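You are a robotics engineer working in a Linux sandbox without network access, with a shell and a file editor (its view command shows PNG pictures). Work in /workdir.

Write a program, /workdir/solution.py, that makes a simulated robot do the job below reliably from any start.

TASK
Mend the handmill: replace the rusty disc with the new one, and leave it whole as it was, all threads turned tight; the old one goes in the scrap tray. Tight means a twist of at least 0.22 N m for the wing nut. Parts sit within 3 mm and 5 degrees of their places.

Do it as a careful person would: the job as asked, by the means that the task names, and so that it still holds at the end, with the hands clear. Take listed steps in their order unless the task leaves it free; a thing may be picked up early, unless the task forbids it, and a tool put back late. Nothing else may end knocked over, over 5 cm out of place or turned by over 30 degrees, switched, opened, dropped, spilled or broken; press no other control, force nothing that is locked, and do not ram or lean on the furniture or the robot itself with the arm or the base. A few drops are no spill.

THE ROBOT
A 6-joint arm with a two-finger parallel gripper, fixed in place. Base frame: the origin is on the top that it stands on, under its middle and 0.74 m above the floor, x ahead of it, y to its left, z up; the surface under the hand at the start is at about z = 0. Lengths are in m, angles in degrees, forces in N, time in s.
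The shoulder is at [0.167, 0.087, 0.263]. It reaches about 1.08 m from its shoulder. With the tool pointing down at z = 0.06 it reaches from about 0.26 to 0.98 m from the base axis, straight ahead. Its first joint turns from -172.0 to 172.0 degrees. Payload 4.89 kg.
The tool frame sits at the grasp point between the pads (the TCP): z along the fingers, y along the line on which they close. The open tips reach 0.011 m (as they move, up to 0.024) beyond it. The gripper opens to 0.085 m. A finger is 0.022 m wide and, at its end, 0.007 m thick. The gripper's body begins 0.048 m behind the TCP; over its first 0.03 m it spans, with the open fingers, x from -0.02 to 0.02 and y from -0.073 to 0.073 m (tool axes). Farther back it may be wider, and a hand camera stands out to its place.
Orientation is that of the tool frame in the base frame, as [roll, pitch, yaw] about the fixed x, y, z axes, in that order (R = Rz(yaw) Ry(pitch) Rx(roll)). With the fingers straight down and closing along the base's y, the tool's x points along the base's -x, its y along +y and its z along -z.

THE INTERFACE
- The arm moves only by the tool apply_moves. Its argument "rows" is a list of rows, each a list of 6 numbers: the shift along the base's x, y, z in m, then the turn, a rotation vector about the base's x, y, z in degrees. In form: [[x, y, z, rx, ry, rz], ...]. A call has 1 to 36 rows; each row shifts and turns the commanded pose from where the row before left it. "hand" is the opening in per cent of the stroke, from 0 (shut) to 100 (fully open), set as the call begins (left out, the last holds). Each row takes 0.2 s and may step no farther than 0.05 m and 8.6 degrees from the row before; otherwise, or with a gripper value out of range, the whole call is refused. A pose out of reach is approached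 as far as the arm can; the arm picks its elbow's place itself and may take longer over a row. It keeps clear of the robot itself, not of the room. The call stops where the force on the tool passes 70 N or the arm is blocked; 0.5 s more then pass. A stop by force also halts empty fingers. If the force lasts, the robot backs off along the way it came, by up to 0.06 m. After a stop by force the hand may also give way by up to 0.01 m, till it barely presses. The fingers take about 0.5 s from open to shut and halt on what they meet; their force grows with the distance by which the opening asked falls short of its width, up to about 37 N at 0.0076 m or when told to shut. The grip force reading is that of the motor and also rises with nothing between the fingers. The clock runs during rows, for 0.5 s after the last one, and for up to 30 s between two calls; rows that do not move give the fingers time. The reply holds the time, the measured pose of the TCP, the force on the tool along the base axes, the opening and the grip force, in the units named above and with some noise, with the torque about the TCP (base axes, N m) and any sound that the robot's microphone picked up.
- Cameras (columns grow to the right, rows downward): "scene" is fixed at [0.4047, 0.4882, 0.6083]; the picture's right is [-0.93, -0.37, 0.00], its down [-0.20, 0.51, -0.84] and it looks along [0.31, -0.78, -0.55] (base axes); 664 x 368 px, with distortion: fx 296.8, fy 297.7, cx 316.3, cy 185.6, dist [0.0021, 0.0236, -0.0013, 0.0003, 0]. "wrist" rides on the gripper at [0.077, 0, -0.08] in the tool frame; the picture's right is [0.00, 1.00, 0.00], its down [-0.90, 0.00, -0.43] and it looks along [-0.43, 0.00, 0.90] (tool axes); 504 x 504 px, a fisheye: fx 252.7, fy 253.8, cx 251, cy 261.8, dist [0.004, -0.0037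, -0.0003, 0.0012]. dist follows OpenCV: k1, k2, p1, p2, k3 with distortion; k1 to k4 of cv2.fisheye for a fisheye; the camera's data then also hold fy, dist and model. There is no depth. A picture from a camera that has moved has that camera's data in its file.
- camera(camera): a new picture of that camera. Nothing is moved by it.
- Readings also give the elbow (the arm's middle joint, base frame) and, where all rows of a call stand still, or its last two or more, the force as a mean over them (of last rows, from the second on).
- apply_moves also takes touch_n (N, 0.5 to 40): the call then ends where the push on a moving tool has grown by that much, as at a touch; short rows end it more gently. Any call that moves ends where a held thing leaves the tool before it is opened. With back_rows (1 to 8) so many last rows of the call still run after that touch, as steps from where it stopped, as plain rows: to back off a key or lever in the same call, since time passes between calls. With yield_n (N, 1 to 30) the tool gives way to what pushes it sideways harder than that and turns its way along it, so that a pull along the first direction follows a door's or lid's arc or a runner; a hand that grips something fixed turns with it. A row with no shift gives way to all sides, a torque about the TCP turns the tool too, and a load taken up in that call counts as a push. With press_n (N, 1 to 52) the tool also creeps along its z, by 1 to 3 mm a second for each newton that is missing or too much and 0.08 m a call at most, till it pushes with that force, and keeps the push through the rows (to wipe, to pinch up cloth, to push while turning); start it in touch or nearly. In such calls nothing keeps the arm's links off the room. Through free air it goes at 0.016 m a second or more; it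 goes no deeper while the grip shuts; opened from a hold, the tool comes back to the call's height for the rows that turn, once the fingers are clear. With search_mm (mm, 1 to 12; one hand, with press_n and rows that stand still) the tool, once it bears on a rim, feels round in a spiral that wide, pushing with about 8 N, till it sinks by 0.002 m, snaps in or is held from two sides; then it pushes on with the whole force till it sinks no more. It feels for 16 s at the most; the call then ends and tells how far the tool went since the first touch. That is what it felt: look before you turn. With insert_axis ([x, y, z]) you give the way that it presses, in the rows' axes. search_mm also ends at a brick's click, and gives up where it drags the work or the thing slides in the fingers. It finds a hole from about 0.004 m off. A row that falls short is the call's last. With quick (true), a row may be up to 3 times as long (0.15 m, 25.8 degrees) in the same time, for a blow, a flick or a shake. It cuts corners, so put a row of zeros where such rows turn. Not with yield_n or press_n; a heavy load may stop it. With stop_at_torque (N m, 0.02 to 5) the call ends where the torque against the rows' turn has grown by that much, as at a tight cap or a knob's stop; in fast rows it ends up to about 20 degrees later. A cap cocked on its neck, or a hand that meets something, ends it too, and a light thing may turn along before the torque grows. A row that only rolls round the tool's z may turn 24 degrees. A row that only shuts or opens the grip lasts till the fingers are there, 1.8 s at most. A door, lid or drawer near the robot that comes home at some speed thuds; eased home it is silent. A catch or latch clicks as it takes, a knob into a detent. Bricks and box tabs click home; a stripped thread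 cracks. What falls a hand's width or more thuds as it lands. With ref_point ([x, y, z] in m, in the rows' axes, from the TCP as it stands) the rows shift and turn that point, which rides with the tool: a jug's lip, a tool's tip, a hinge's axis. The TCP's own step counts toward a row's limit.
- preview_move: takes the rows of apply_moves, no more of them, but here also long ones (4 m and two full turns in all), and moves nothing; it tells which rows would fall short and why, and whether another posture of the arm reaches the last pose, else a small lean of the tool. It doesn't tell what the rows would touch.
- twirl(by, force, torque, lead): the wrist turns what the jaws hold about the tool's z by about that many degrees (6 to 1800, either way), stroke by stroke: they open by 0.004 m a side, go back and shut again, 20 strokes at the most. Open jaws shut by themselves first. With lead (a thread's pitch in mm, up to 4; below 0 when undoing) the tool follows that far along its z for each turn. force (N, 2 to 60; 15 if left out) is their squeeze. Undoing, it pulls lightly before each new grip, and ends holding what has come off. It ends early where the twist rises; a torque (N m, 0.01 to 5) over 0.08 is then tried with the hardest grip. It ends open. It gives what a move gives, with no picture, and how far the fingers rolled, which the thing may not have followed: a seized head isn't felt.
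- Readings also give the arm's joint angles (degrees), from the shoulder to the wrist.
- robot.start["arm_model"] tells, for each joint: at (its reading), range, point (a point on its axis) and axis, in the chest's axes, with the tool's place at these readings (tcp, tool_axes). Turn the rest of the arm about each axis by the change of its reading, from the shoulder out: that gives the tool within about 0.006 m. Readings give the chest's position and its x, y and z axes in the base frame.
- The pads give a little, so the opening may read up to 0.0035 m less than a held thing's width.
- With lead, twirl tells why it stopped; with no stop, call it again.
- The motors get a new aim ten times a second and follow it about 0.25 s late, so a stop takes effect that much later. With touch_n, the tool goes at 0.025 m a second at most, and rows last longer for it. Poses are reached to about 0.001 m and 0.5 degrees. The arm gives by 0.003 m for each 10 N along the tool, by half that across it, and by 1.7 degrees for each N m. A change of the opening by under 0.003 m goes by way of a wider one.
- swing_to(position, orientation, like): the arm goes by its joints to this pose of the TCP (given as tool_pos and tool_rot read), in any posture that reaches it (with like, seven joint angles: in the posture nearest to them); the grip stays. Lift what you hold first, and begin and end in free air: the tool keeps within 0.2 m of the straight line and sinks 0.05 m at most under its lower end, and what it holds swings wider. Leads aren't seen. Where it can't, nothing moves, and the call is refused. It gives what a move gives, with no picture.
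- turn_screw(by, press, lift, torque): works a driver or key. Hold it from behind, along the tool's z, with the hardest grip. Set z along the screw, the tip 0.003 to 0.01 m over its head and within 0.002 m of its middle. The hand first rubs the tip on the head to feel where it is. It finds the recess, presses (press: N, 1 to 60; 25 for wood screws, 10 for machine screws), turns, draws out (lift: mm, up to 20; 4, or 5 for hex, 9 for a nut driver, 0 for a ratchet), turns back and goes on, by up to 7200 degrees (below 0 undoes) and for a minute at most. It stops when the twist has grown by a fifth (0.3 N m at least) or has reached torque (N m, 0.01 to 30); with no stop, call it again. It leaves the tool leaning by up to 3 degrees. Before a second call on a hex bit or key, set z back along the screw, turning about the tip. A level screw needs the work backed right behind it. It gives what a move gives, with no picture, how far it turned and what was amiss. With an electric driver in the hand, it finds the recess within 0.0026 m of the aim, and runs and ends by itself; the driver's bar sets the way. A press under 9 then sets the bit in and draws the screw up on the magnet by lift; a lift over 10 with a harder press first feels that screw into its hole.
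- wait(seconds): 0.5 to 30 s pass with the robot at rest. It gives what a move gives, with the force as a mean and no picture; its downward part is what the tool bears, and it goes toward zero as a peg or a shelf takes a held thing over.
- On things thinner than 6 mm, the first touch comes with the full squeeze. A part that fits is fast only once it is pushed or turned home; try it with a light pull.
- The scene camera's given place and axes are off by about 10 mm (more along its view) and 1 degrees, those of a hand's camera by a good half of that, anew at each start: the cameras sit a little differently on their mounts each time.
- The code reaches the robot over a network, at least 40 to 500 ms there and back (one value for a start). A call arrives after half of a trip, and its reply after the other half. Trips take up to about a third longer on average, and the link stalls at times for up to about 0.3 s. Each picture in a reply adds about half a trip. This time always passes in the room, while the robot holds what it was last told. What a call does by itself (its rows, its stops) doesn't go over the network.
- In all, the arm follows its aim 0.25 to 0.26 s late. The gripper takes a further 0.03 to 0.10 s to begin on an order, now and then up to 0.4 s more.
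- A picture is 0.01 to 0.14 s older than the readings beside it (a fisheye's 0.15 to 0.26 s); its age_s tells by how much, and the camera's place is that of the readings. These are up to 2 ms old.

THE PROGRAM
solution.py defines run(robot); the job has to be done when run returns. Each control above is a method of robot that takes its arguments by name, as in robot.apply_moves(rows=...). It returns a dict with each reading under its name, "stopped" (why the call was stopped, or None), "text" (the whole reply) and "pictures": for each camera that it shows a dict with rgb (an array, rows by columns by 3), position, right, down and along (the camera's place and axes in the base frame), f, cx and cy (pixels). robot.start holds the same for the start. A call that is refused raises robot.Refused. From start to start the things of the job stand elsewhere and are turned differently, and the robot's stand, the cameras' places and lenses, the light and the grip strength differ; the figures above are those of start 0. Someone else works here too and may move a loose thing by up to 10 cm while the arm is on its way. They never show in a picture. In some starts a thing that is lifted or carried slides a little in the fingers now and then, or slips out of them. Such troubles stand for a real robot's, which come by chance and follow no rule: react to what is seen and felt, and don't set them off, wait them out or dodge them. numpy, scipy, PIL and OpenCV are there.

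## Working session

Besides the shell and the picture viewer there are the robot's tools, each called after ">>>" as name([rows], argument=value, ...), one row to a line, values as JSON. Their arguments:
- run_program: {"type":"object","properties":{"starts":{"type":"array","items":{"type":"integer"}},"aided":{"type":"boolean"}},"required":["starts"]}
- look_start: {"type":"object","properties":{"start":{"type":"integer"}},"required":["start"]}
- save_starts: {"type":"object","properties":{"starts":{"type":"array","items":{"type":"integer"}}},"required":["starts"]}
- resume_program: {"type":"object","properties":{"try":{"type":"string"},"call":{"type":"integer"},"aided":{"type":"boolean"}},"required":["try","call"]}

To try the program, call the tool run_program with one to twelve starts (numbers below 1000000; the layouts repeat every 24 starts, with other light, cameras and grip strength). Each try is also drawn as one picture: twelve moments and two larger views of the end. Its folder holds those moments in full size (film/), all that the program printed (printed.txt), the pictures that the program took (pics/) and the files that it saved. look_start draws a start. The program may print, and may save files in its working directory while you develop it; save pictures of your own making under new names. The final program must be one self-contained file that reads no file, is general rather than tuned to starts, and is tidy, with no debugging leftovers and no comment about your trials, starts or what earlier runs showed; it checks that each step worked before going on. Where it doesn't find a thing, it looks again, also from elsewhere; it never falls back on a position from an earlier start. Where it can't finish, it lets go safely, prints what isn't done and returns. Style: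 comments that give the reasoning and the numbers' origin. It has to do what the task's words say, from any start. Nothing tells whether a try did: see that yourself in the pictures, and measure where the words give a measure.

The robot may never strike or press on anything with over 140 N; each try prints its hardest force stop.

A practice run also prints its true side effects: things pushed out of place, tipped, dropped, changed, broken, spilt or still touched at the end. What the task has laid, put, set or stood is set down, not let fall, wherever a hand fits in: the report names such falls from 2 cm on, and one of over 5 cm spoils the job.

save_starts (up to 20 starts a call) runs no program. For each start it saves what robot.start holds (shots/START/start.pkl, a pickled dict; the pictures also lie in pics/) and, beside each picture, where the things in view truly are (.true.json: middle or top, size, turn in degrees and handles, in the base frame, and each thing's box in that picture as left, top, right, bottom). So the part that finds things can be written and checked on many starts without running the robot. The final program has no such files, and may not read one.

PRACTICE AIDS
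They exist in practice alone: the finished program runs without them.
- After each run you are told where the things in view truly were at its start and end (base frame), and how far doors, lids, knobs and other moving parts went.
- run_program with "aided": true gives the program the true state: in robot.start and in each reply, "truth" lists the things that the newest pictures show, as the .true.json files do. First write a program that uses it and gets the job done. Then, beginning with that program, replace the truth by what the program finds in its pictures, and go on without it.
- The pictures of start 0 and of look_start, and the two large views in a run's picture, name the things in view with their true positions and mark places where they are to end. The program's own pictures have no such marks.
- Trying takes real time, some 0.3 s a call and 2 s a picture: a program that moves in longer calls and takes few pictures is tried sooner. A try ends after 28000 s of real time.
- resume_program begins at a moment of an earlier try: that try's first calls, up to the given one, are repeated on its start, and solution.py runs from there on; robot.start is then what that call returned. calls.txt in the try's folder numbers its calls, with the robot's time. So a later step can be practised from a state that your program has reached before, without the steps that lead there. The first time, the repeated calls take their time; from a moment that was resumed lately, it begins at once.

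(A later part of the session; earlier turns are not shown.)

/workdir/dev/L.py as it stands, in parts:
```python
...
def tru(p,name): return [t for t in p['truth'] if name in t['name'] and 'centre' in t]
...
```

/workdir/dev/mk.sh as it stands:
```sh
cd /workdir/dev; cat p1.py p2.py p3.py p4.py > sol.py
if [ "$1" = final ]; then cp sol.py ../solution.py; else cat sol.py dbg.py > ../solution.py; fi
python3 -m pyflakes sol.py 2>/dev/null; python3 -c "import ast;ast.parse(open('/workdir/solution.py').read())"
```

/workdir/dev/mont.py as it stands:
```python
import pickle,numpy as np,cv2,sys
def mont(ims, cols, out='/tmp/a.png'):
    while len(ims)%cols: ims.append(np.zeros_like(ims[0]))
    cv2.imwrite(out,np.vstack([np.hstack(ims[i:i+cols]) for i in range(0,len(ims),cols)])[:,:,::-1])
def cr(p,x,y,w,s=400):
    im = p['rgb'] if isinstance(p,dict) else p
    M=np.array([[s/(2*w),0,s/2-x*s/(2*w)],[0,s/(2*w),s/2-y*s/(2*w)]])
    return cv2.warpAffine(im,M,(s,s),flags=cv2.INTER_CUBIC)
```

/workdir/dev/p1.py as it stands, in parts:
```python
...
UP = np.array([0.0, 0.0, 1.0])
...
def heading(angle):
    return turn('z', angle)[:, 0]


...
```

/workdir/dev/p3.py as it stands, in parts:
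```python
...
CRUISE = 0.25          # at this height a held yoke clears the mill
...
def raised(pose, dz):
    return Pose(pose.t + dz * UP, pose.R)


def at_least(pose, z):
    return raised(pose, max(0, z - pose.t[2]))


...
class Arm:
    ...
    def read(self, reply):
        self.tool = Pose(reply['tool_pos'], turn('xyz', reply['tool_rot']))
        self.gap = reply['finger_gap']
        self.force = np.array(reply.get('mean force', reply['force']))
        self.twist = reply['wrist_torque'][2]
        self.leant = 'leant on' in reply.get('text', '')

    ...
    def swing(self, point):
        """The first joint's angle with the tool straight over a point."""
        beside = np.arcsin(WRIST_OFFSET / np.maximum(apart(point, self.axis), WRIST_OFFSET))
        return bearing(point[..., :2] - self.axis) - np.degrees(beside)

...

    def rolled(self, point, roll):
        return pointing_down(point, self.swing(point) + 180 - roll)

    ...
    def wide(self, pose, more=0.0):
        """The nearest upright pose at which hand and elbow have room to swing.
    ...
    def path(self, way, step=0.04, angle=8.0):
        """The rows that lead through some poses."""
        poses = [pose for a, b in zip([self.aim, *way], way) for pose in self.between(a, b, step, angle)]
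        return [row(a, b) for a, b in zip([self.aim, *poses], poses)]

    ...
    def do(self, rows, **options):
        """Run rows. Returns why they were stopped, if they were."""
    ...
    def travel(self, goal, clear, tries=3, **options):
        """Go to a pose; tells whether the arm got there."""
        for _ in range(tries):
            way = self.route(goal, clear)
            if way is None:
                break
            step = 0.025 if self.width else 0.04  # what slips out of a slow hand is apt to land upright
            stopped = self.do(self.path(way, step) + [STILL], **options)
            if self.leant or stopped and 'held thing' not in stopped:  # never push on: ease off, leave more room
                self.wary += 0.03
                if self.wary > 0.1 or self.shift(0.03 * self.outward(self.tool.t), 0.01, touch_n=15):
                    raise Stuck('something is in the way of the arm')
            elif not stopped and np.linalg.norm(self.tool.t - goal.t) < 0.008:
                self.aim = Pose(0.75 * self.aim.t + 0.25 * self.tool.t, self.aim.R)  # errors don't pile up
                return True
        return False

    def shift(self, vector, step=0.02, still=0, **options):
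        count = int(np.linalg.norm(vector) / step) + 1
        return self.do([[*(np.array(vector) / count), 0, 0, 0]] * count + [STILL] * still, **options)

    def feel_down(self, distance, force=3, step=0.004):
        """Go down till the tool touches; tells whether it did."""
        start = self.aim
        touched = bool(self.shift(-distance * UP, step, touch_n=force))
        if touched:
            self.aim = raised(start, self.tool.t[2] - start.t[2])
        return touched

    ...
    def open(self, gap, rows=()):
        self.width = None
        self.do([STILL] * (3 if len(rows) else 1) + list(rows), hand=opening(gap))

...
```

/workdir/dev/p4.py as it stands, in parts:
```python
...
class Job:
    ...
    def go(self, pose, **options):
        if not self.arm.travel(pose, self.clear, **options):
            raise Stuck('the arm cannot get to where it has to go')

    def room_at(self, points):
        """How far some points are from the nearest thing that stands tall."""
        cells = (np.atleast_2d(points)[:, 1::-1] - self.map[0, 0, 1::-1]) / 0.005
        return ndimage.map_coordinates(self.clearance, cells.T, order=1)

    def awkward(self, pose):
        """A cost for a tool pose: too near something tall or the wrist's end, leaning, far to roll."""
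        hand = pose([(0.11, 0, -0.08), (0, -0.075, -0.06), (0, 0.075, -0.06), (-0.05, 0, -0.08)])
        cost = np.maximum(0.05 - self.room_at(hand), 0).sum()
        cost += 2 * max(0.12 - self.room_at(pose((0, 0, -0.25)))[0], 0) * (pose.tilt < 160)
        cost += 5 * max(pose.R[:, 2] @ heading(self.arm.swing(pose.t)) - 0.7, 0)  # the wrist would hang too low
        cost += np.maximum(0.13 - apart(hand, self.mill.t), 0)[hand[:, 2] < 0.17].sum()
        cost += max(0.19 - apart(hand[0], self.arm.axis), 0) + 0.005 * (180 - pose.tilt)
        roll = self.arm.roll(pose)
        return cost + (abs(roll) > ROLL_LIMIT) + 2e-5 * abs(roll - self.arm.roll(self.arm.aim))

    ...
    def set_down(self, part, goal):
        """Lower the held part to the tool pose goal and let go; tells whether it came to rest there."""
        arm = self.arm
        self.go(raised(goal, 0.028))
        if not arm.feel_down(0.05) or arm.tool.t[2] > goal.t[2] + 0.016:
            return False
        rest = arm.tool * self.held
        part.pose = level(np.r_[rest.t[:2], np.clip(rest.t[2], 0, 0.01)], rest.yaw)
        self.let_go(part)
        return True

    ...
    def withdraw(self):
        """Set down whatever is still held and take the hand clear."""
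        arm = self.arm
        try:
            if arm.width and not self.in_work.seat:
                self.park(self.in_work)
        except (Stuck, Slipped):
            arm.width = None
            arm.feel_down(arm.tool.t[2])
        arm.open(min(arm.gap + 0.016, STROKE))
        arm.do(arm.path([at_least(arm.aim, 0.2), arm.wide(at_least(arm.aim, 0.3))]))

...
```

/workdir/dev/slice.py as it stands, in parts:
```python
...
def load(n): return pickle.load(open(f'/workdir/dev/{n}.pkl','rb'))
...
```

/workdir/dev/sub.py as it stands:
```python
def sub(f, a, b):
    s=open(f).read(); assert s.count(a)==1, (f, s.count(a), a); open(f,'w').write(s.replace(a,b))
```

```bash
cd /workdir; cat dev/dbg.py dev/res.py dev/res.sh dev/drops.sh dev/L.py; ls runs | tail -30
```

```text
# ================= development harness =================
import pickle as _pk, sys as _sys, traceback as _tb, time as _time
np.set_printoptions(suppress=True, precision=1, linewidth=200)
_LOG = open('log.txt', 'w'); _PICS = []; _S = {'truth': None, 't': 0, 'n': 0, 'job': None}
_DROP = {}; _SEED = 0; _MAXDROP = 4; _TILT = 0
def _log(*a): print(*a, file=_LOG, flush=True)
def _P(p): return 'None' if p is None else f'<{p.t[0]*1e3:.1f} {p.t[1]*1e3:.1f} {p.t[2]*1e3:.1f} y{p.yaw:.1f} t{p.tilt:.1f}>'
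def _stack():
    return '.'.join(f.name for f in _tb.extract_stack()[:-2] if f.name in _NAMES and f.name not in ('mend', 'do', 'look_from', 'go', 'move', 'fetch', 'shift'))[-48:]
class _Proxy:
    def __init__(s, r): s.r = r; s.start = r.start; s.Refused = r.Refused
    def preview_move(s, **k):
        _S['n'] += 1; o = s.r.preview_move(**k)
        if 'would fall short' in o: _log(f"  #{_S['n']} preview {_stack()} n{len(k['rows'])} {o['text'][:110]}")
        return o
    def camera(s, **k):
        _S['n'] += 1; o = s.r.camera(**k); p = dict(o['pictures'][k['camera']]); j = _S['job']
        T = o.get('truth'); _S['truth'] = T['things'] if isinstance(T, dict) else T
        p.update(tool=(j.arm.tool.t, j.arm.tool.R), gap=j.arm.gap, truth=_S['truth'], tag=_stack(), fix=j.fix, time=_S['t'])
        p['rgb'] = cv2.imencode('.png', p['rgb'])[1]; _PICS.append(p); return o
    def apply_moves(s, **k):
        j = _S['job']; st = _stack()
        if _DROP and j and j.arm.width and 'hand' not in k and (st.endswith(('travel', 'take')) or st.endswith('unscrew') and j.in_work.seat is None) \
                and _S.setdefault('rng', np.random.default_rng(int(abs(s.start['tool_pos'][0]) * 1e4) + _SEED)).random() < _DROP.get(j.in_work.name, 0) and _S.get('drops', 0) < _MAXDROP:
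            _S['drops'] = _S.get('drops', 0) + 1
            n = int(_S['rng'].integers(1, len(k['rows']) + 1)); w = j.arm.width
            s.moves(**{**k, 'rows': k['rows'][:n]})
            if _TILT:
                a = _S['rng'].normal(size=2); a *= _S['rng'].uniform(0, _TILT) / np.linalg.norm(a) / 4
                s.moves(rows=[[0, 0, 0, *a, 0]] * 4)
            s.moves(rows=[STILL] * 2, hand=opening(w + 0.012))
            o = s.moves(rows=[STILL] * 4, hand=opening(w - 0.012))
            if _TILT: o = s.moves(rows=[[0, 0, 0, *-a, 0]] * 4)
            _log(f"DROPPED {j.in_work.name} in {st} row {n}/{len(k['rows'])} at {np.array(o['tool_pos']) * 1e3}")
            o = dict(o); o['stopped'] = 'the held thing left the tool'; return o
        return s.moves(**k)
    def moves(s, **k):
        _S['n'] += 1; o = s.r.apply_moves(**k); _S['t'] = o['time']; rows = np.array(k['rows'])
        extra = [l for l in o['text'].split('\n') if not l.startswith(('time', 'tool_', 'force', 'mean force', 'wrist_', 'finger_', 'gripper_', 'joint', 'elbow', 'chest'))]
        extra = ' '.join(extra).replace("the force on the tool changed by as much as was asked; the commanded pose now lies on the row's line, as far along as the tool got", 'TOUCH')
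        opt = ' '.join(f'{a[:5]}={v:.3g}' for a, v in k.items() if a != 'rows' and np.isscalar(v))
        f = o.get('mean force', o['force'])
        _log(f"  #{_S['n']} {o['time']:.0f}s {_stack()} n{len(rows)} dz{rows[:,2].sum()*1e3:.1f} rz{rows[:,5].sum():.0f} {opt} -> {np.array(o['tool_pos'])*1e3} j{o['joint angles'][-1]:.1f} F{np.array(f)} T{o['wrist_torque']} g{o['finger_gap']*1e3:.1f}/{o['gripper_force']:.0f} {extra[:260]}")
        return o
def _err(name, pose, period=360):
    c = [t for t in _S['truth'] or [] if name in t['name'] and 'centre' in t]
    if not c or pose is None: return ''
    h = {'wing nut': .012, 'yoke': .039}.get(name, .013); q = pose((0, 0, h)); t = min(c, key=lambda t: np.linalg.norm(q - t['centre']))
    return f"err {(q - t['centre'])*1e3} yaw {wrap(pose.yaw - t['yaw'], period):.1f} truetilt {t['tilt']}"
def _after(name, job, a, r):
    if name == 'lose':
        o = job.robot.r.camera(camera='scene'); _S['n'] += 1; T = o.get('truth') or []
        return a[0].name + ' ' + str([(t['centre'], t['yaw'], t['tilt']) for t in (T['things'] if isinstance(T, dict) else T) if a[0].name in t['name'] and 'centre' in t])
    if name == 'locate_mill':
        c = [t for t in _S['truth'] or [] if 'body' in t['name']]
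        return _P(job.mill) + (f" err {(job.mill((0,.0095,.07)) - c[0]['centre'])*1e3} {wrap(job.mill.yaw - c[0]['yaw']):.1f}" if c else '')
    if name == 'locate': return f'{a[0].name} {_P(a[0].pose)} {_err(a[0].name, a[0].pose, a[0].period)}'
    if name == 'nut_on': return f'{_P(r)} {_err("wing nut", r, 180)}'
    if name == 'sits_well': return f'{a[0].name} {r} ' + f"held {_P(job.held)} share {_S.get('share', 0):.2f} "  + 'held:' + _err(a[0].name, job.arm.tool * job.held, a[0].period)
    if name == 'survey': return f'fix {job.fix*1e3} tray {_P(job.tray)} new {_P(job.new.pose)}'
    if name == 'free_place': return f'{r*1e3}'
    if name == 'make_out': return f'{_P(r[0])} {r[1]:.2f}'
    return f'{getattr(a[0], "name", a[0] if np.isscalar(a[0]) else "") if a else ""} {_P(r) if isinstance(r, Pose) else r if np.isscalar(r) or isinstance(r, tuple) else ""}'
_NAMES = {n for c in (Job, Arm) for n in vars(c) if not n.startswith('_')}
def _wrap(name):
    f = getattr(Job, name)
    def g(job, *a, **k):
        try: r = f(job, *a, **k)
        except (Slipped, Stuck) as e: _log(f"{_S['t']:.0f}s {name} RAISED {type(e).__name__} {e}"); raise
        _log(f"{_S['t']:.0f}s {name}: {_after(name, job, a, r)}"); return r
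    setattr(Job, name, g)
for _n in [n for n in vars(Job) if n in _NAMES and n not in ('picture', 'lookout', 'look_from', 'look_round', 'look_at', 'awkward', 'crowding', 'identify', 'room_at', 'assembly', 'surroundings', 'plausible', 'best', 'clear', 'go', 'lying_about', 'fetch', 'straddle', 'fork', 'mend', 'let_go')]: _wrap(_n)
_init = Job.__init__
def _init2(job, robot): _init(job, robot); _S['job'] = job
Job.__init__ = _init2
_fit = fit
def fit(views, parts, *a, **k):
    r = _fit(views, parts, *a, **k)
    _S['shares'] = (_S.get('shares', []) + [r[1]])[-3:]; _S['share'] = max(_S['shares'])
    if len(parts) > 1 or parts[0][0] is BODY: _log(f'    fit {_P(r[0])} {r[1]:.2f}')
    return r
_run = run
def run(robot):
    try: _run(_Proxy(robot))
    except Exception: print(_tb.format_exc()[-400:])
    finally:
        j = _S['job']; print('t', _S['t'], 'calls', _S['n'])
        _pk.dump(_PICS, open('pics.pkl', 'wb')); _pk.dump({k: v for k, v in vars(j).items() if isinstance(v, np.ndarray)}, open('maps.pkl', 'wb'))

_CASES = {
 130: dict(mill=(.3674,-.2826,-158.5), tray=(.117,-.284,15), new=(.67,-.317,.01), nuts=[(.618,-.204,.01),(.515,-.297,0)], work='nut1'),
 131: dict(mill=(.4126,.201,26.3), tray=(.674,.231,17), new=(.072,.412,.01), nuts=[(.604,.048,0),(.70,.066,0)], work='nut1'),
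 135: dict(mill=(.3425,-.073,-134.6), tray=(.21,-.269,25), new=None, nuts=[(.619,.151,.01),(.585,.242,.01)], yoke=(.364,-.067,0), work='yoke'),
 122: dict(mill=(.1718,.4866,44.7), tray=(.332,.689,18), new=None, nuts=[None,(.221,.5268,0)], work='nut1'),
}
_CASE = 130; _LOOPS = 3
def _resumed(robot):
    c = _CASES[_CASE]; robot.start = {**robot.start, 'arm_model': {'point': [[0.06, 0, 0]]}}
    j = Job(robot); vars(j).update(_pk.load(open(f'/workdir/runs/026_start{_CASE}/maps.pkl', 'rb')))
    j.arm.keep_to(j.map[j.clearance > 0.13])
    j.mill = level((*c['mill'][:2], 0), c['mill'][2]); j.tray = level((*c['tray'][:2], 0), c['tray'][2])
    if c['new']: j.new.pose = Pose(c['new'])
    else: j.new.seat = DISC_SEAT; j.old.seat = None; j.old.pose = j.tray
    for p, t in (*zip(j.nuts, c['nuts']), (j.yoke, c.get('yoke'))):
        if t: p.seat = None; p.pose = Pose(t)
    part = j.yoke if c['work'] == 'yoke' else j.nuts[1]; rng = np.random.default_rng(_SEED + _CASE)
    for k in range(_LOOPS + 1):
        try: j.move(part, j.park)
        except Stuck as e: print('stuck', e); break
        o = robot.r.camera(camera='scene'); _S['n'] += 1; T = o['truth']
        print(_S['t'], [(t['centre'], t['yaw'], t['tilt']) for t in (T['things'] if isinstance(T, dict) else T) if part.name in t['name'] and 'centre' in t])
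        if k == _LOOPS or not j.fetch(part): break
        place = j.free_place(part) + np.r_[rng.uniform(-0.03, 0.03, 2), 0.015]
        g = j.best([level(place, rng.uniform(0, 360)) * part.grip(0, 0) * Pose(R=turn('y', 55)) for _ in range(4)])
        j.go(g); j.arm.open(part.width + 0.02); j.arm.shift(0.05 * UP); j.lose(part); part.leads = ()
        _log('TOPPLED ON PURPOSE')
    j.withdraw()
_run = _resumed
sh /workdir/dev/mk.sh; cd /workdir; sed "s/^_CASE = 130; _LOOPS = 3/_CASE = $1; _LOOPS = $2; _SEED = ${3:-0}/" dev/res.py >> solution.py
sh /workdir/dev/mk.sh; cd /workdir
sed -i "s/^_DROP = {}; _SEED = 0; _MAXDROP = 4; _TILT = 0/_DROP = {'wing nut':0.22,'yoke':0.25,'rusty disc':0.2,'new disc':0.3}; _SEED = ${1:-0}; _MAXDROP = 5; _TILT = ${2:-0}/" solution.py; grep -n "^_DROP" solution.py
import sys,pickle,json,time,os,glob; sys.path.insert(0,'/workdir/dev')
exec(''.join(open(f'/workdir/dev/{f}.py').read() for f in ('p1','p2','p3','p4','ov')))
from mont import *
np.set_printoptions(suppress=True,precision=1,linewidth=200)
def load(run):
    P=pickle.load(open(f'/workdir/runs/{run}/pics.pkl','rb'))
    for p in P: p['rgb']=cv2.imdecode(p['rgb'],1)
    return P
def V(p,fix=None):
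    v=View(p,p['fix'] if fix is None else fix); v.tool=Pose(*p['tool']); v.hand=[(fingers(p['gap']),v.tool)]; return v
def tru(p,name): return [t for t in p['truth'] if name in t['name'] and 'centre' in t]
def tpose(t):
    h={'wing nut':.012,'mill yoke':.039,'handmill body':0.07}.get(t['name'],.013)
    return level(t['centre'],t['yaw'])*Pose((0,-0.0095*(h==0.07),-h))
R=lambda p:f'<{(p.t*1000)} y{p.yaw:.1f} t{p.tilt:.1f}>'
024_start109
024_start12
024_start21
024_start6
024_start7
025_start120
025_start121
025_start122
025_start123
025_start125
025_start128
025_start130
025_start131
025_start134
025_start135
025_start138
025_start141
026_start120
026_start121
026_start122
026_start123
026_start125
026_start128
026_start130
026_start131
026_start134
026_start135
026_start138
026_start141
027_start130
```

```bash
cd /workdir; ls runs/027_start130; cut -c1-230 runs/027_start130/log.txt | tail -42; python3 - <<'E'
import pickle,glob
s=pickle.load(open(sorted(glob.glob('/workdir/shots/*/start.pkl'))[0],'rb'))
import numpy as np
np.set_printoptions(suppress=True,precision=3)
for k,v in s['arm_model'].items(): print(k,v)
E
```

```text
calls.txt
film.png
log.txt
maps.pkl
pics.pkl
printed.txt
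solution.py
  #74 421s park.set_down.travel n10 dz1.1 rz3  -> [ 713.8 -198.7   62.4] j-84.5 F[-0.5 -0.4  0. ] T[-0.02, -0.01, -0.02] g41.7/29 
  #75 424s park.set_down.feel_down n13 dz-50.0 rz0 touch=3 -> [ 714.1 -198.8   35. ] j-84.5 F[-0.2  0.1  0.7] T[0.03, 0.01, 0.0] g41.7/29 stopped in row 9: TOUCH
  #76 425s park.set_down.let_go.open n1 dz0.0 rz0 hand=68.2 -> [ 714.  -198.4   34.9] j-84.5 F[0.1 0.  0. ] T[0.0, -0.01, 0.0] g57.8/0 
  #77 426s park.set_down.let_go n3 dz45.0 rz0  -> [ 713.8 -198.5   79.6] j-84.4 F[-0.3 -0.7  0. ] T[-0.05, -0.02, 0.05] g57.8/0 
426s set_down: wing nut True
426s park: wing nut True
  #79 428s locate.look_at.travel n7 dz51.4 rz11  -> [ 770.3 -175.1  131.7] j-85.4 F[-0.4  0.3  0.3] T[0.0, -0.02, 0.04] g57.8/0 
  #82 430s locate.look_at.travel n4 dz-0.1 rz-0  -> [ 701.  -136.2  131.1] j-84.8 F[-0.8 -0.8  0.6] T[0.02, 0.03, 0.01] g57.8/0 
430s make_out: <617.8 -203.9 9.6 y44.3 t0.0> 0.82
430s make_out: <726.4 -206.9 1.9 y14.4 t0.0> 0.18
430s make_out: <719.3 -214.8 12.6 y-1.7 t90.0> 0.39
430s make_out: <619.8 -212.5 11.2 y40.8 t90.0> 0.30
430s make_out: <705.8 -209.5 15.9 y138.9 t88.4> 0.80
430s locate: wing nut <705.8 -209.5 15.9 y138.9 t88.4> err [-0.2  0.5 -1.8] yaw -1.1 truetilt 90
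  #86 439s take.close_on.travel n34 dz-65.8 rz-192 hand=70.6 -> [ 719.3 -193.2   65.6] j116.3 F[ 0.7  0.2 -0.1] T[0.0, -0.01, 0.03] g60.2/0 
  #87 441s take.close_on.feel_down n7 dz-30.0 rz0 touch=5 -> [ 719.7 -194.    35.4] j116.2 F[0.5 0.3 0.8] T[0.01, 0.0, -0.01] g60.2/0 
  #88 442s take.close_on.grip n3 dz0.0 rz0 hand=35.3 -> [ 719.8 -194.    35.6] j116.2 F[-0.1 -0.1  0.4] T[-0.02, -0.03, 0.04] g41.5/29 
442s close_on: wing nut True
  #89 444s take n4 dz30.0 rz0  -> [ 719.5 -193.7   64.8] j116.2 F[ 0.3  0.3 -0.2] T[0.01, 0.01, -0.03] g41.5/29 
444s take: wing nut False
444s sits_well: wing nut True held <-8.1 -0.0 27.5 y-96.0 t121.6> share 0.32 held:err [ 0.7  0.6 -1.6] yaw -1.2 truetilt 89
444s free_place: [468. -59.   0.]
444s free_place: [ 713. -199.   10.]
  #93 449s park.set_down.travel n20 dz-6.2 rz-10  -> [ 697.8 -211.8   60.2] j96.2 F[ 0.8 -0.1 -0.5] T[0.02, -0.03, 0.01] g41.5/29 the forearm leant on something, up to 16 N
  #94 451s park.set_down.travel n4 dz0.0 rz0 touch=15 -> [ 725.6 -219.8   60.1] j99.0 F[0.1 0.2 1.1] T[-0.01, 0.03, -0.01] g41.5/29 the forearm leant on something, up to 15 N
  #96 454s park.set_down.travel n9 dz0.0 rz-0  -> [ 697.6 -212.1   60.5] j96.2 F[ 0.1  0.1 -0.3] T[0.01, -0.01, -0.05] g41.5/28 the forearm leant on something, up to 17 N
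  #97 455s park.set_down.travel n4 dz0.0 rz0 touch=15 -> [ 725.7 -220.3   59.8] j99.0 F[ 0.   0.6 -0.4] T[0.01, 0.01, 0.0] g41.5/28 the forearm leant on something, up to 13 N
  #99 458s park.set_down.travel n9 dz0.0 rz0  -> [ 698.1 -211.7   59.4] j96.3 F[-1.1 -0.2 -0.2] T[-0.01, 0.01, 0.0] g41.5/29 the forearm leant on something, up to 18 N
  #100 460s park.set_down.travel n3 dz0.0 rz0 touch=15 -> [ 726.6 -220.6   59.1] j99.1 F[-0.1  0.7 -0.6] T[-0.01, 0.0, 0.05] g41.5/29 the forearm leant on something, up to 14 N
460s set_down RAISED Stuck the arm cannot get to where it has to go
460s park RAISED Stuck the arm cannot get to where it has to go
460s move RAISED Stuck the arm cannot get to where it has to go
460s sits_well: wing nut True held <-11.3 -0.0 29.5 y-96.0 t121.6> share 0.70 held:err [ 0.8  1.1 -3.1] yaw -4.1 truetilt 1
460s free_place: [468. -59.   0.]
460s free_place: [ 713. -199.   10.]
  #104 463s withdraw.park.set_down.travel n9 dz3.8 rz0  -> [ 698.1 -211.3   63.3] j96.3 F[ 0.2 -0.2 -0.3] T[0.01, -0.01, 0.02] g41.5/29 the forearm leant on something, up to 14 N
463s set_down RAISED Stuck something is in the way of the arm
463s park RAISED Stuck something is in the way of the arm
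  #105 464s withdraw.feel_down n16 dz-63.3 rz0 touch=3 -> [ 699.9 -213.9   57. ] j96.2 F[ 0.2  0.1 -0.2] T[0.01, 0.01, 0.0] g41.5/29 the forearm leant on something, up to 63 N hardest press of base, trunk or arm so far: 62 N stops
  #106 466s withdraw.open n1 dz0.0 rz0 hand=67.6 -> [ 700.  -213.9   58. ] j96.2 F[ 0.  -0.  -0.1] T[0.03, -0.01, 0.01] g57.1/0 the forearm leant on something, up to 18 N hardest press of base, trunk or arm so far: 62 N stops so f
  #107 468s withdraw n12 dz243.0 rz0  -> [ 698.6 -213.4  298.6] j111.2 F[0.1 0.5 0.3] T[0.0, 0.0, 0.02] g57.1/0 the forearm leant on something, up to 19 N hardest press of base, trunk or arm so far: 62 N stops so far: 1
468s withdraw:  
at [-50.84, -7.32, 0.0, 103.37, 96.05, 90.0, -50.84]
range [[-170.0, 170.0], [-95.0, 112.0], [0.0, 0.0], [2.0, 164.0], [-66.0, 273.0], [-170.0, 170.0], [-175.0, 175.0]]
point [[0.06, 0.0, 0.0], [0.167, 0.0871, 0.0], [0.167, 0.0871, 0.0], [0.0312, 0.0464, 0.4216], [0.2774, -0.2559, 0.3803], [0.3759, -0.1756, 0.3803], [0.439, -0.2532, 0.2803]]
axis [[0.0, 0.0, 1.0], [0.7754, 0.6315, 0.0], [0.0, 0.0, 0.0], [0.7754, 0.6315, 0.0], [-0.7754, -0.6315, 0.0], [-0.6315, 0.7754, 0.0], [0.0, 0.0, -1.0]]
slides [False, False, False, False, False, False, False]
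tcp [0.439, -0.2532, 0.1382]
tool_axes [[-1.0, 0.0, 0.0], [0.0, 1.0, 0.0], [0.0, 0.0, -1.0]]
```

View /workdir/runs/027_start130/film.png

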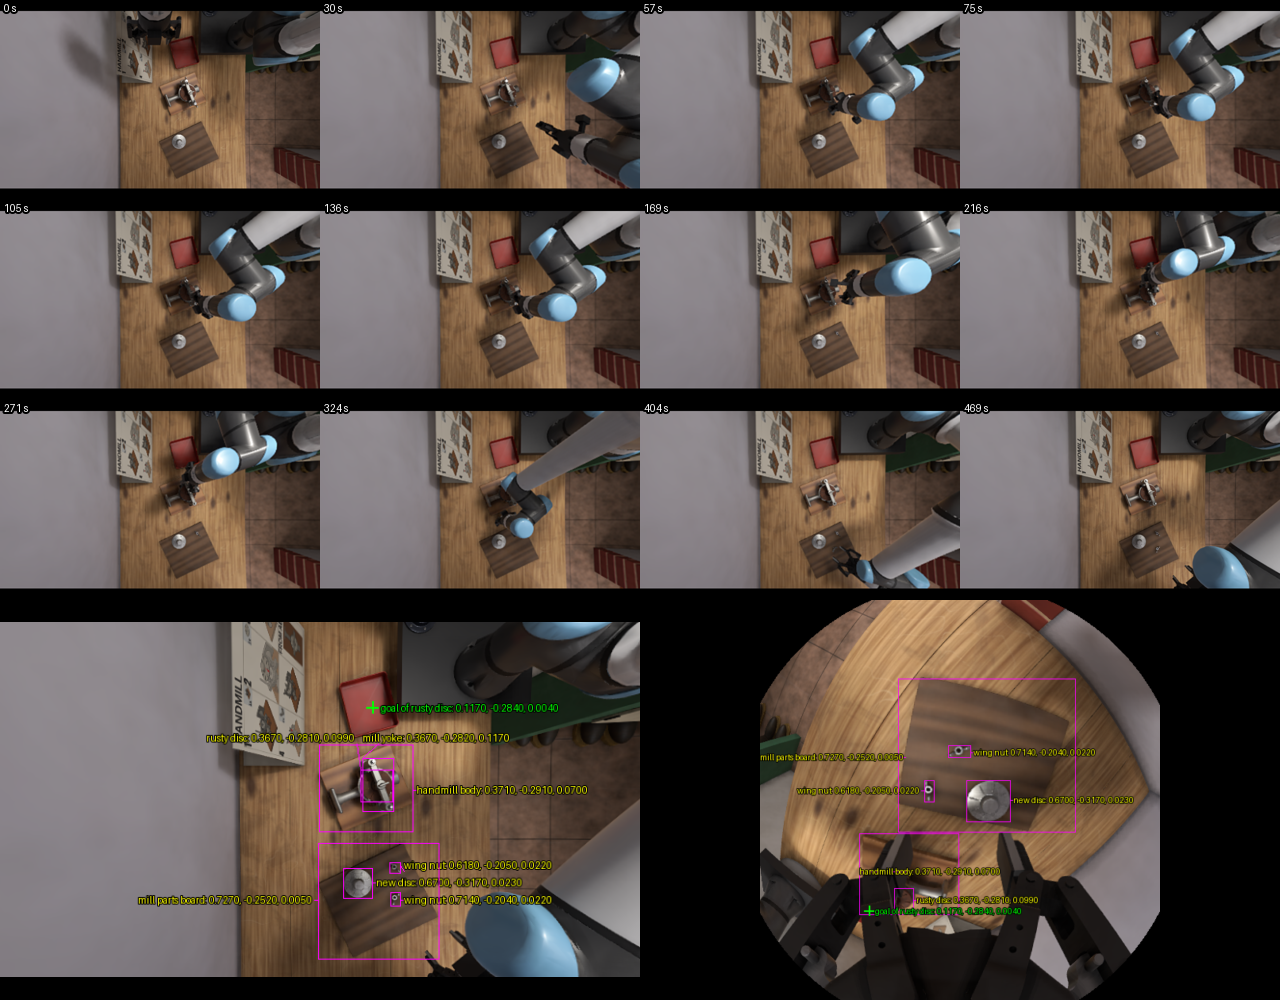

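```bash
cd /workdir/dev; cat sub.py; python3 - <<'E'
from sub import sub
sub('p3.py','''    def rolled(self, point, roll):''','''    def wrist(self, pose):
        """The middle of the wrist at a pose of the tool, and the height at which the forearm ends."""
        middle = pose((0, 0, -0.242))
        lean = np.arctan2(pose.R[:, 2] @ heading(self.swing(middle)), -pose.R[2, 2])
        return middle, middle[2] - 0.1 * np.sin(lean)

    def rolled(self, point, roll):''')
sub('p3.py','''            if self.leant or stopped and 'held thing' not in stopped:  # never push on: ease off, leave more room
                self.wary += 0.03
''','''            if self.leant or stopped and 'held thing' not in stopped:  # never push on: ease off, leave more room
                if self.tool.tilt < 160:
                    self.shift(0.08 * UP, touch_n=15)
                    break
                self.wary += 0.03
''')
sub('p4.py','''        cost += 2 * max(0.12 - self.room_at(pose((0, 0, -0.25)))[0], 0) * (pose.tilt < 160)
        cost += 5 * max(pose.R[:, 2] @ heading(self.arm.swing(pose.t)) - 0.7, 0)  # the wrist would hang too low
''','''        if pose.tilt < 160:  # the wrist stands out, and the forearm must still pass over the mill
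            wrist, forearm = self.arm.wrist(pose)
            cost += max(0.1 - self.room_at(wrist)[0], 0) + 4 * max(0.26 - forearm, 0)
''')
sub('p4.py','''        self.go(raised(goal, 0.028))
        if not arm.feel_down(0.05) or arm.tool.t[2] > goal.t[2] + 0.016:
            return False
''','''        there = arm.travel(raised(goal, 0.028), self.clear)
        if not (there and arm.feel_down(0.05) and arm.tool.t[2] < goal.t[2] + 0.016):
            return False
''')
sub('p4.py','''            arm.width = None
            arm.feel_down(arm.tool.t[2])
''','''            arm.width = None
            arm.do(arm.path([arm.wide(at_least(arm.aim, CRUISE))]), touch_n=15)
            arm.feel_down(arm.tool.t[2])
''')
E
cd /workdir; sh dev/res.sh 130 3
```

```text
def sub(f, a, b):
    s=open(f).read(); assert s.count(a)==1, (f, s.count(a), a); open(f,'w').write(s.replace(a,b))
```

>>> resume_program(try="026_start130", call=190, aided=true)

```text
start 130: the program ran to its end; ended at 676 s after 295 calls; force stops 0; side effects: none; picture: runs/028_start130/film.png
truly, at the start (base frame, m): handmill body middle [0.371, -0.293, 0.07], turned -158.0 degrees; new disc middle [0.67, -0.317, 0.023], turned 24.0 degrees; mill yoke middle [0.368, -0.283, 0.117], turned -158.0 degrees; wing nut middle [0.427, -0.26, 0.14], turned -158.0 degrees; wing nut middle [0.308, -0.307, 0.14], turned -158.0 degrees; rusty disc middle [0.368, -0.283, 0.099], turned -158.0 degrees; scrap tray top [0.117, -0.284, 0.004], turned -165.0 degrees; mill leaflet middle [0.089, -0.579, 0.133], turned 180.0 degrees; scrap tray middle [0.117, -0.284, 0.014], turned -165.0 degrees
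truly, at the end (base frame, m): handmill body middle [0.371, -0.292, 0.07], turned -159.0 degrees; new disc middle [0.67, -0.317, 0.023], turned 24.0 degrees; mill yoke middle [0.367, -0.283, 0.117], turned -159.0 degrees; wing nut middle [0.618, -0.205, 0.022], turned -136.0 degrees; wing nut middle [0.713, -0.198, 0.022], turned -160.0 degrees; rusty disc middle [0.367, -0.283, 0.099], turned -159.0 degrees; scrap tray top [0.117, -0.284, 0.004], turned -165.0 degrees; mill parts board middle [0.727, -0.252, 0.005], turned -155.0 degrees
384.4 [([0.618, -0.205, 0.022], -136.0, 0), ([0.713, -0.199, 0.022], 40.0, 0)]
491.1 [([0.618, -0.205, 0.022], -136.0, 0), ([0.712, -0.199, 0.022], 40.0, 0)]
575.8 [([0.618, -0.205, 0.022], -136.0, 0), ([0.713, -0.198, 0.022], -20.0, 0)]
673.0 [([0.618, -0.205, 0.022], -136.0, 0), ([0.713, -0.198, 0.022], -160.0, 0)]
t 676.2 calls 295
```

```bash
cd /workdir; grep -E "^[0-9]+s (locate:|sits|take|park|set_d|close)|TOPP|leant|RAISED|park.set_down.travel" runs/028_start130/log.txt | cut -c1-190; sh dev/res.sh 131 2
```

```text
337s locate: wing nut <514.2 -297.8 -0.8 y23.7 t0.0> err [-0.8  0.2 -0.8] yaw -0.3 truetilt 0
348s close_on: wing nut True
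350s take: wing nut False
350s sits_well: wing nut True held <-0.4 -0.0 25.2 y-0.0 t180.0> share 0.78 held:err [-0.8  0.3 -0.8] yaw 0.0 truetilt 0
  #16 357s park.set_down.travel n28 dz8.7 rz16  -> [ 714.1 -199.3   61.3] j111.8 F[-0.6  0.1  0.1] T[-0.01, 0.0, 0.01] g15.9/29 
362s set_down: wing nut True
362s park: wing nut True
366s locate: wing nut <713.0 -199.4 9.6 y39.6 t0.0> err [ 0.  -0.4 -0.4] yaw -0.4 truetilt 0
375s close_on: wing nut True
377s take: wing nut True
377s sits_well: wing nut True held <0.2 -0.0 25.5 y90.0 t180.0> share 0.75 held:err [-0.3 -0.1 -0.7] yaw -0.1 truetilt 2
  #35 380s park.set_down.travel n8 dz-1.8 rz0  -> [ 712.3 -198.6   64. ] j21.4 F[-0.9  0.  -1.6] T[0.01, -0.02, -0.01] g41.5/29 
384s set_down: wing nut True
384s park: wing nut True
388s locate: wing nut <714.0 -198.8 8.2 y39.9 t0.0> err [ 1.   0.2 -1.8] yaw -0.1 truetilt 0
394s close_on: wing nut True
396s take: wing nut True
TOPPLED ON PURPOSE
411s locate: wing nut <710.2 -224.2 19.5 y99.6 t108.5> err [ 0.4  0.6 -1.3] yaw -0.4 truetilt 113
418s close_on: wing nut True
420s take: wing nut False
420s sits_well: wing nut True held <17.4 0.0 12.8 y90.0 t71.5> share 0.29 held:err [ 1.3 -0.  -1.1] yaw -0.0 truetilt 112
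  #74 423s park.set_down.travel n10 dz1.1 rz1  -> [ 714.1 -199.6  119.9] j-42.1 F[-0.5  0.6 -0.5] T[-0.02, 0.01, 0.03] g30.3/0 stopped in row 8: the held thing left the tool; the commanded p
423s set_down RAISED Slipped 
423s park RAISED Slipped 
428s locate: wing nut <708.0 -224.0 19.3 y117.6 t105.3> err [ 0.8  0.6 -0.9] yaw 0.6 truetilt 113
435s close_on: wing nut True
436s take: wing nut False
436s sits_well: wing nut True held <-17.2 -0.0 13.4 y90.0 t74.7> share 0.76 held:err [ 0.3 -0.2 -0.7] yaw -0.3 truetilt 112
  #92 440s park.set_down.travel n10 dz0.5 rz2  -> [ 712.6 -199.6   63.4] j-52.7 F[0.3 0.8 0.2] T[0.0, -0.01, 0.01] g42.1/29 
445s set_down: wing nut True
445s park: wing nut True
449s locate: wing nut <723.2 -190.4 16.2 y120.3 t87.3> err [ 0.8  0.7 -1.2] yaw 0.3 truetilt 90
456s close_on: wing nut True
458s take: wing nut False
458s sits_well: wing nut True held <-8.2 0.0 28.2 y84.6 t122.7> share 0.38 held:err [ 0.6  1.  -0.9] yaw 0.2 truetilt 90
  #113 466s park.set_down.travel n32 dz-5.8 rz-91  -> [ 722.  -216.    59.7] j13.2 F[-0.3  0.   0.1] T[0.0, 0.01, 0.0] g42.1/29 
471s set_down: wing nut True
471s park: wing nut True
476s locate: wing nut <713.9 -201.5 8.9 y43.9 t0.0> err [ 0.9 -0.5 -1.1] yaw -0.1 truetilt 0
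482s close_on: wing nut True
483s take: wing nut True
483s sits_well: wing nut True held <0.6 0.0 25.5 y90.0 t180.0> share 0.71 held:err [ 0.6 -0.4 -1.1] yaw -0.2 truetilt 1
  #132 486s park.set_down.travel n8 dz-0.9 rz-4  -> [ 713.6 -199.8   63.8] j21.5 F[ 0.3  0.8 -0.6] T[0.03, -0.03, -0.03] g41.6/29 
491s set_down: wing nut True
491s park: wing nut True
495s locate: wing nut <712.9 -199.6 10.6 y40.0 t0.0> err [ 0.9 -0.6  0.6] yaw -0.0 truetilt 0
501s close_on: wing nut True
502s take: wing nut True
TOPPLED ON PURPOSE
516s locate: wing nut <685.4 -194.4 19.5 y179.2 t109.1> err [ 0.1 -0.8 -1.5] yaw -1.8 truetilt 113
522s close_on: wing nut True
524s take: wing nut False
524s sits_well: wing nut True held <16.9 -0.0 13.1 y-90.0 t70.9> share 0.33 held:err [ 0.3 -1.2 -1.6] yaw -1.8 truetilt 113
  #171 527s park.set_down.travel n10 dz1.7 rz1  -> [ 713.4 -197.9   63.8] j66.2 F[-0.6  0.1 -0.5] T[-0.01, 0.05, 0.02] g41.9/29 
532s set_down: wing nut True
532s park: wing nut True
536s locate: wing nut <712.1 -186.2 15.3 y-179.5 t87.5> err [ 1.2 -1.2 -2.2] yaw -1.5 truetilt 90
543s close_on: wing nut True
545s take: wing nut False
545s sits_well: wing nut False held <-4.8 0.4 46.1 y-98.0 t152.5> share 0.59 held:err [  0.5   5.4 -12.8] yaw -2.7 truetilt 89
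  #190 551s park.set_down.travel n23 dz15.7 rz-29  -> [ 725.4 -176.1   75.8] j103.6 F[ 0.6  0.  -1.4] T[-0.01, -0.03, 0.03] g42.1/29 
556s set_down: wing nut True
556s park: wing nut True
560s locate: wing nut <718.9 -187.2 9.2 y167.7 t0.0> err [-0.1 -0.2 -0.8] yaw -0.3 truetilt 0
566s close_on: wing nut True
568s take: wing nut True
568s sits_well: wing nut True held <-0.3 0.0 25.7 y-90.0 t180.0> share 0.77 held:err [-0.6 -0.1 -0.9] yaw -0.2 truetilt 0
  #209 571s park.set_down.travel n8 dz-1.2 rz-8  -> [ 713.2 -198.9   63.6] j81.5 F[ 0.3 -0.4 -0.8] T[-0.01, 0.03, -0.01] g41.5/29 
576s set_down: wing nut True
576s park: wing nut True
580s locate: wing nut <713.0 -199.1 7.6 y160.1 t0.0> err [ 0.  -1.1 -2.4] yaw 0.1 truetilt 0
586s close_on: wing nut True
587s take: wing nut True
TOPPLED ON PURPOSE
605s locate: wing nut <718.3 -225.0 18.8 y127.9 t108.4> err [ 0.3  0.  -2. ] yaw -0.1 truetilt 113
612s close_on: wing nut True
613s take: wing nut False
613s sits_well: wing nut True held <17.7 0.0 13.8 y90.0 t71.6> share 0.38 held:err [ 0.5  0.4 -2.3] yaw 0.1 truetilt 111
  #249 617s park.set_down.travel n11 dz3.1 rz-8  -> [ 713.5 -198.9   63.6] j-62.9 F[ 0.5 -1.  -0.7] T[0.0, -0.01, 0.0] g41.9/29 
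622s set_down: wing nut True
622s park: wing nut True
626s locate: wing nut <700.8 -203.9 15.6 y119.3 t87.5> err [ 0.2  0.1 -1.9] yaw 0.3 truetilt 90
639s close_on: wing nut True
640s take: wing nut False
640s sits_well: wing nut True held <-8.3 0.0 27.4 y-83.7 t122.5> share 0.40 held:err [ 1.   0.5 -1.7] yaw -0.8 truetilt 91
  #270 648s park.set_down.travel n32 dz-5.8 rz93  -> [ 722.5 -215.7   59.9] j12.8 F[ 0.1 -0.7  0.4] T[0.01, 0.01, -0.03] g41.9/29 
653s set_down: wing nut True
653s park: wing nut True
658s locate: wing nut <715.2 -201.8 8.4 y17.4 t0.0> err [ 0.2 -0.8 -1.6] yaw -0.6 truetilt 0
664s close_on: wing nut True
665s take: wing nut True
665s sits_well: wing nut True held <0.0 -0.0 25.7 y90.0 t180.0> share 0.73 held:err [ 0.  -0.9 -1.7] yaw -0.5 truetilt 1
  #289 668s park.set_down.travel n8 dz-0.5 rz3  -> [ 713.3 -199.    63.1] j41.6 F[ 0.5 -0.1  0.6] T[0.02, -0.02, 0.02] g41.7/29 
673s set_down: wing nut True
673s park: wing nut True
```

>>> resume_program(try="026_start131", call=156, aided=true)

```text
start 131: the program ran to its end; ended at 620 s after 259 calls; force stops 0; side effects: none; picture: runs/029_start131/film.png
truly, at the start (base frame, m): handmill body middle [0.41, 0.21, 0.07], turned 27.0 degrees; new disc middle [0.072, 0.412, 0.023], turned -52.0 degrees; mill yoke middle [0.414, 0.201, 0.117], turned 27.0 degrees; wing nut middle [0.357, 0.173, 0.14], turned 27.0 degrees; wing nut middle [0.472, 0.23, 0.14], turned 27.0 degrees; rusty disc middle [0.414, 0.201, 0.099], turned 27.0 degrees; scrap tray top [0.674, 0.231, 0.004], turned 17.0 degrees
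truly, at the end (base frame, m): handmill body middle [0.409, 0.21, 0.07], turned 26.0 degrees; new disc middle [0.072, 0.412, 0.023], turned -52.0 degrees; mill yoke middle [0.414, 0.201, 0.117], turned 26.0 degrees; wing nut middle [0.604, 0.047, 0.012], turned 60.0 degrees; wing nut middle [0.7, 0.067, 0.012], turned 140.0 degrees; rusty disc middle [0.414, 0.201, 0.099], turned 26.0 degrees; scrap tray top [0.674, 0.231, 0.004], turned 17.0 degrees; scrap tray middle [0.674, 0.231, 0.014], turned 17.0 degrees
424.4 [([0.604, 0.047, 0.012], 60.0, 0), ([0.699, 0.067, 0.012], 120.0, 0)]
521.0 [([0.604, 0.047, 0.012], 60.0, 0), ([0.7, 0.068, 0.012], -40.0, 0)]
616.6 [([0.604, 0.047, 0.012], 60.0, 0), ([0.7, 0.067, 0.012], 140.0, 0)]
t 619.9 calls 259
```

```bash
cd /workdir; grep -E "^[0-9]+s (locate:)|TOPP|leant|RAISED" runs/029_start131/log.txt | cut -c1-190; sh dev/res.sh 135 2
```

```text
310s locate: wing nut <758.7 50.5 10.4 y172.2 t108.3> err [-0.7  0.2 -0.3] yaw -0.8 truetilt 113
339s locate: wing nut <700.5 80.2 6.3 y178.9 t90.3> err [ 0.3  0.2 -1.7] yaw -1.1 truetilt 90
357s set_down RAISED Slipped 
357s park RAISED Slipped 
363s locate: wing nut <689.6 61.0 10.1 y152.7 t107.3> err [-0.7  0.8 -0.5] yaw 0.7 truetilt 113
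384s locate: wing nut <705.8 78.9 7.0 y156.7 t89.3> err [-0.9 -0.1 -0.9] yaw -0.3 truetilt 90
408s locate: wing nut <696.3 65.7 -0.2 y116.1 t0.0> err [-0.7 -0.3 -0.2] yaw 0.1 truetilt 0
428s locate: wing nut <698.9 67.4 0.2 y120.1 t0.0> err [-0.1  0.4  0.2] yaw 0.1 truetilt 0
TOPPLED ON PURPOSE
452s locate: wing nut <699.4 78.1 11.9 y49.3 t111.0> err [-1.   0.8  0.6] yaw 0.3 truetilt 113
475s locate: wing nut <701.3 78.2 7.2 y159.1 t89.9> err [ 0.   0.  -0.7] yaw -0.9 truetilt 90
506s locate: wing nut <698.6 67.5 -0.2 y140.9 t0.0> err [-1.4  0.5 -0.2] yaw -0.1 truetilt 0
525s locate: wing nut <698.8 68.3 -0.8 y139.7 t0.0> err [-1.2  0.3 -0.8] yaw -0.3 truetilt 0
TOPPLED ON PURPOSE
552s locate: wing nut <726.5 75.0 10.7 y134.8 t110.3> err [-0.4 -0.  -0.4] yaw -0.2 truetilt 113
572s locate: wing nut <706.2 76.8 6.1 y140.6 t90.4> err [ 0.6 -0.5 -2. ] yaw -1.4 truetilt 90
601s locate: wing nut <700.3 68.4 0.9 y147.8 t0.0> err [-0.7  0.4  0.9] yaw -0.2 truetilt 0
```

>>> resume_program(try="026_start135", call=352, aided=true)

```text
start 135: the program ran to its end; ended at 627 s after 80 calls; force stops 0; side effects: cm yoke was dropped, not set down; cm disc was dropped, not set down; picture: runs/030_start135/film.png
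truly, at the start (base frame, m): handmill body middle [0.349, -0.082, 0.07], turned -135.0 degrees; new disc middle [0.566, -0.002, 0.013], turned 45.0 degrees; mill yoke middle [0.342, -0.075, 0.117], turned -135.0 degrees; wing nut middle [0.387, -0.03, 0.14], turned -135.0 degrees; wing nut middle [0.297, -0.121, 0.14], turned -135.0 degrees; rusty disc middle [0.342, -0.075, 0.099], turned -135.0 degrees; scrap tray top [0.21, -0.269, 0.004], turned -155.0 degrees; mill leaflet middle [0.442, -0.358, 0.133], turned -132.0 degrees
truly, at the end (base frame, m): handmill body middle [0.348, -0.08, 0.07], turned -135.0 degrees; new disc middle [0.341, -0.073, 0.099], turned 46.0 degrees; mill yoke middle [0.41, -0.096, 0.06], turned -128.0 degrees; wing nut middle [0.619, 0.151, 0.022], turned -100.0 degrees; wing nut middle [0.585, 0.243, 0.022], turned 87.0 degrees; rusty disc middle [0.208, -0.271, 0.017], turned 180.0 degrees; scrap tray top [0.21, -0.269, 0.004], turned -155.0 degrees
stuck the yoke cannot be found
t 626.6 calls 80
```

```bash
cd /workdir; grep -E "^[0-9]+s |TOPP|leant|RAISED" runs/030_start135/log.txt | cut -c1-150 | head -30; cd dev; python3 - <<'E'
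exec(open('L.py').read())
P=load('030_start135')
print(len(P), tru(P[0],'yoke'))
im=np.hstack([P[i]['rgb'] for i in (0,1)])
cv2.imwrite('o.png',im[...,::-1])
E
```

```text
519s make_out: <413.0 -107.1 4.6 y62.3 t0.0> 0.25
519s make_out: <297.5 -80.2 4.1 y90.0 t0.0> 0.01
519s make_out: <338.5 -35.0 4.0 y170.7 t0.0> 0.02
519s make_out: <490.6 -216.9 17.4 y49.3 t92.6> 0.38
519s make_out: <384.5 -74.1 16.3 y3.1 t87.0> 0.14
519s make_out: <383.0 -92.5 23.6 y60.5 t78.4> 0.28
519s make_out: <381.8 -75.7 15.4 y177.8 t87.0> 0.15
547s make_out: <410.5 -104.1 4.2 y54.5 t0.0> 0.29
547s make_out: <436.2 -206.6 2.5 y48.0 t0.0> 0.20
547s make_out: <291.2 -63.5 4.1 y86.3 t0.0> 0.00
547s make_out: <495.4 -220.1 13.8 y49.9 t91.8> 0.33
547s make_out: <457.3 -259.6 12.4 y48.0 t87.0> 0.36
547s make_out: <381.7 -80.8 18.4 y54.6 t87.0> 0.27
547s make_out: <379.8 -61.1 16.8 y175.9 t87.0> 0.13
555s make_out: <412.8 -100.1 12.8 y51.8 t0.0> 0.28
555s make_out: <289.1 -60.7 5.0 y84.0 t0.0> 0.00
555s make_out: <328.5 -22.7 4.4 y2.4 t0.0> 0.00
555s make_out: <311.8 -70.7 15.9 y84.0 t87.0> 0.03
555s make_out: <379.8 -81.2 25.2 y52.2 t78.2> 0.33
555s make_out: <379.9 -59.7 16.7 y167.5 t87.0> 0.18
566s make_out: <892.3 -63.1 1.6 y45.1 t0.0> 0.17
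566s make_out: <1001.9 46.5 1.0 y45.3 t0.0> 0.19
566s make_out: <1059.1 30.0 12.1 y45.0 t87.0> 0.27
566s make_out: <933.0 -95.8 12.4 y45.1 t87.0> 0.34
572s make_out: <736.5 -203.5 2.4 y45.1 t0.0> 0.28
572s make_out: <625.2 -214.1 4.9 y137.8 t0.0> 0.39
572s make_out: <777.8 -162.4 1.8 y45.1 t0.0> 0.25
572s make_out: <773.2 -247.9 14.2 y45.1 t87.0> 0.33
572s make_out: <830.8 -192.7 16.8 y44.4 t92.0> 0.29
597s make_out: <412.8 -99.4 18.8 y54.4 t0.0> 0.32
26 [{'name': 'mill yoke', 'centre': [0.41, -0.096, 0.06], 'size': [0.15, 0.028, 0.078], 'yaw': -128.0, 'tilt': 120, 'foot_top_z': [0.0, 0.119]}]
```

View /workdir/dev/o.png

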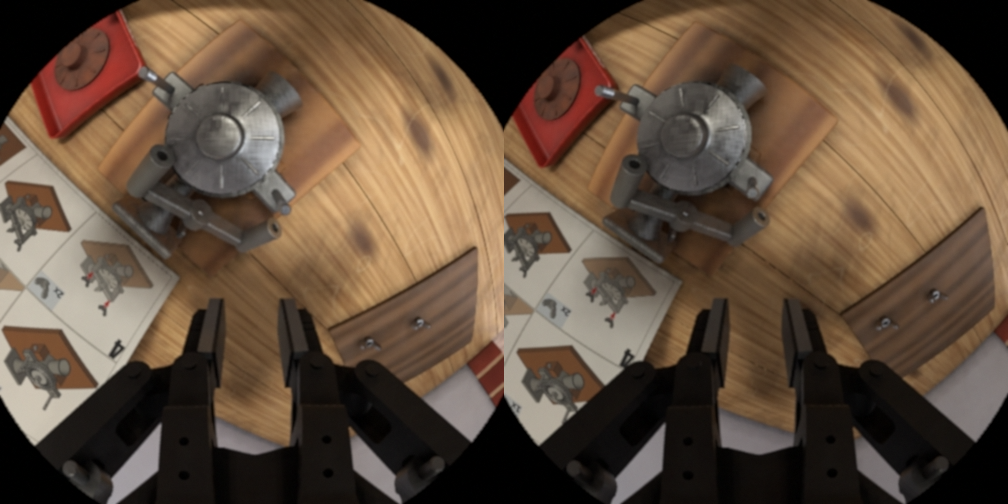

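```bash
cd /workdir; sh dev/res.sh 130 2; sed -i "s/nuts=\[(.618,-.204,.01),(.515,-.297,0)\], work='nut1'/nuts=[(.618,-.204,.01),(.515,-.297,0)], work='yoke'/" solution.py; grep -c "work='yoke'" solution.py
```

```text
2
```

>>> resume_program(try="026_start130", call=190, aided=true)

```text
start 130: the program ran to its end; ended at 376 s after 35 calls; force stops 0; side effects: none; picture: runs/031_start130/film.png
truly, at the start (base frame, m): handmill body middle [0.371, -0.293, 0.07], turned -158.0 degrees; new disc middle [0.67, -0.317, 0.023], turned 24.0 degrees; mill yoke middle [0.368, -0.283, 0.117], turned -158.0 degrees; wing nut middle [0.427, -0.26, 0.14], turned -158.0 degrees; wing nut middle [0.308, -0.307, 0.14], turned -158.0 degrees; rusty disc middle [0.368, -0.283, 0.099], turned -158.0 degrees; scrap tray top [0.117, -0.284, 0.004], turned -165.0 degrees; mill leaflet middle [0.089, -0.579, 0.133], turned 180.0 degrees; scrap tray middle [0.117, -0.284, 0.014], turned -165.0 degrees
truly, at the end (base frame, m): handmill body middle [0.371, -0.292, 0.07], turned -159.0 degrees; new disc middle [0.67, -0.317, 0.023], turned 24.0 degrees; mill yoke middle [0.499, -0.059, 0.013], turned -151.0 degrees; wing nut middle [0.618, -0.205, 0.022], turned -136.0 degrees; wing nut middle [0.515, -0.298, 0.012], turned 24.0 degrees; rusty disc middle [0.367, -0.283, 0.099], turned -159.0 degrees; scrap tray top [0.117, -0.284, 0.004], turned -165.0 degrees; mill parts board middle [0.727, -0.252, 0.005], turned -155.0 degrees
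360.9 [([0.454, -0.054, 0.039], -120.0, 0)]
 j.arm.shift(0.05 * UP); j.lose(part); part.leads = ()
    ~~~~^^^
  File "solution.py", line 763, in go
    if not self.arm.travel(pose, self.clear, **options):
           ~~~~~~~~~~~~~~~^^^^^^^^^^^^^^^^^^^^^^^^^^^^^
  File "solution.py", line 617, in travel
    stopped = self.do(self.path(way, step) + [STILL], **options)
  File "solution.py", line 605, in do
    raise Slipped
<run_path>.Slipped

t 376.1 calls 35
```

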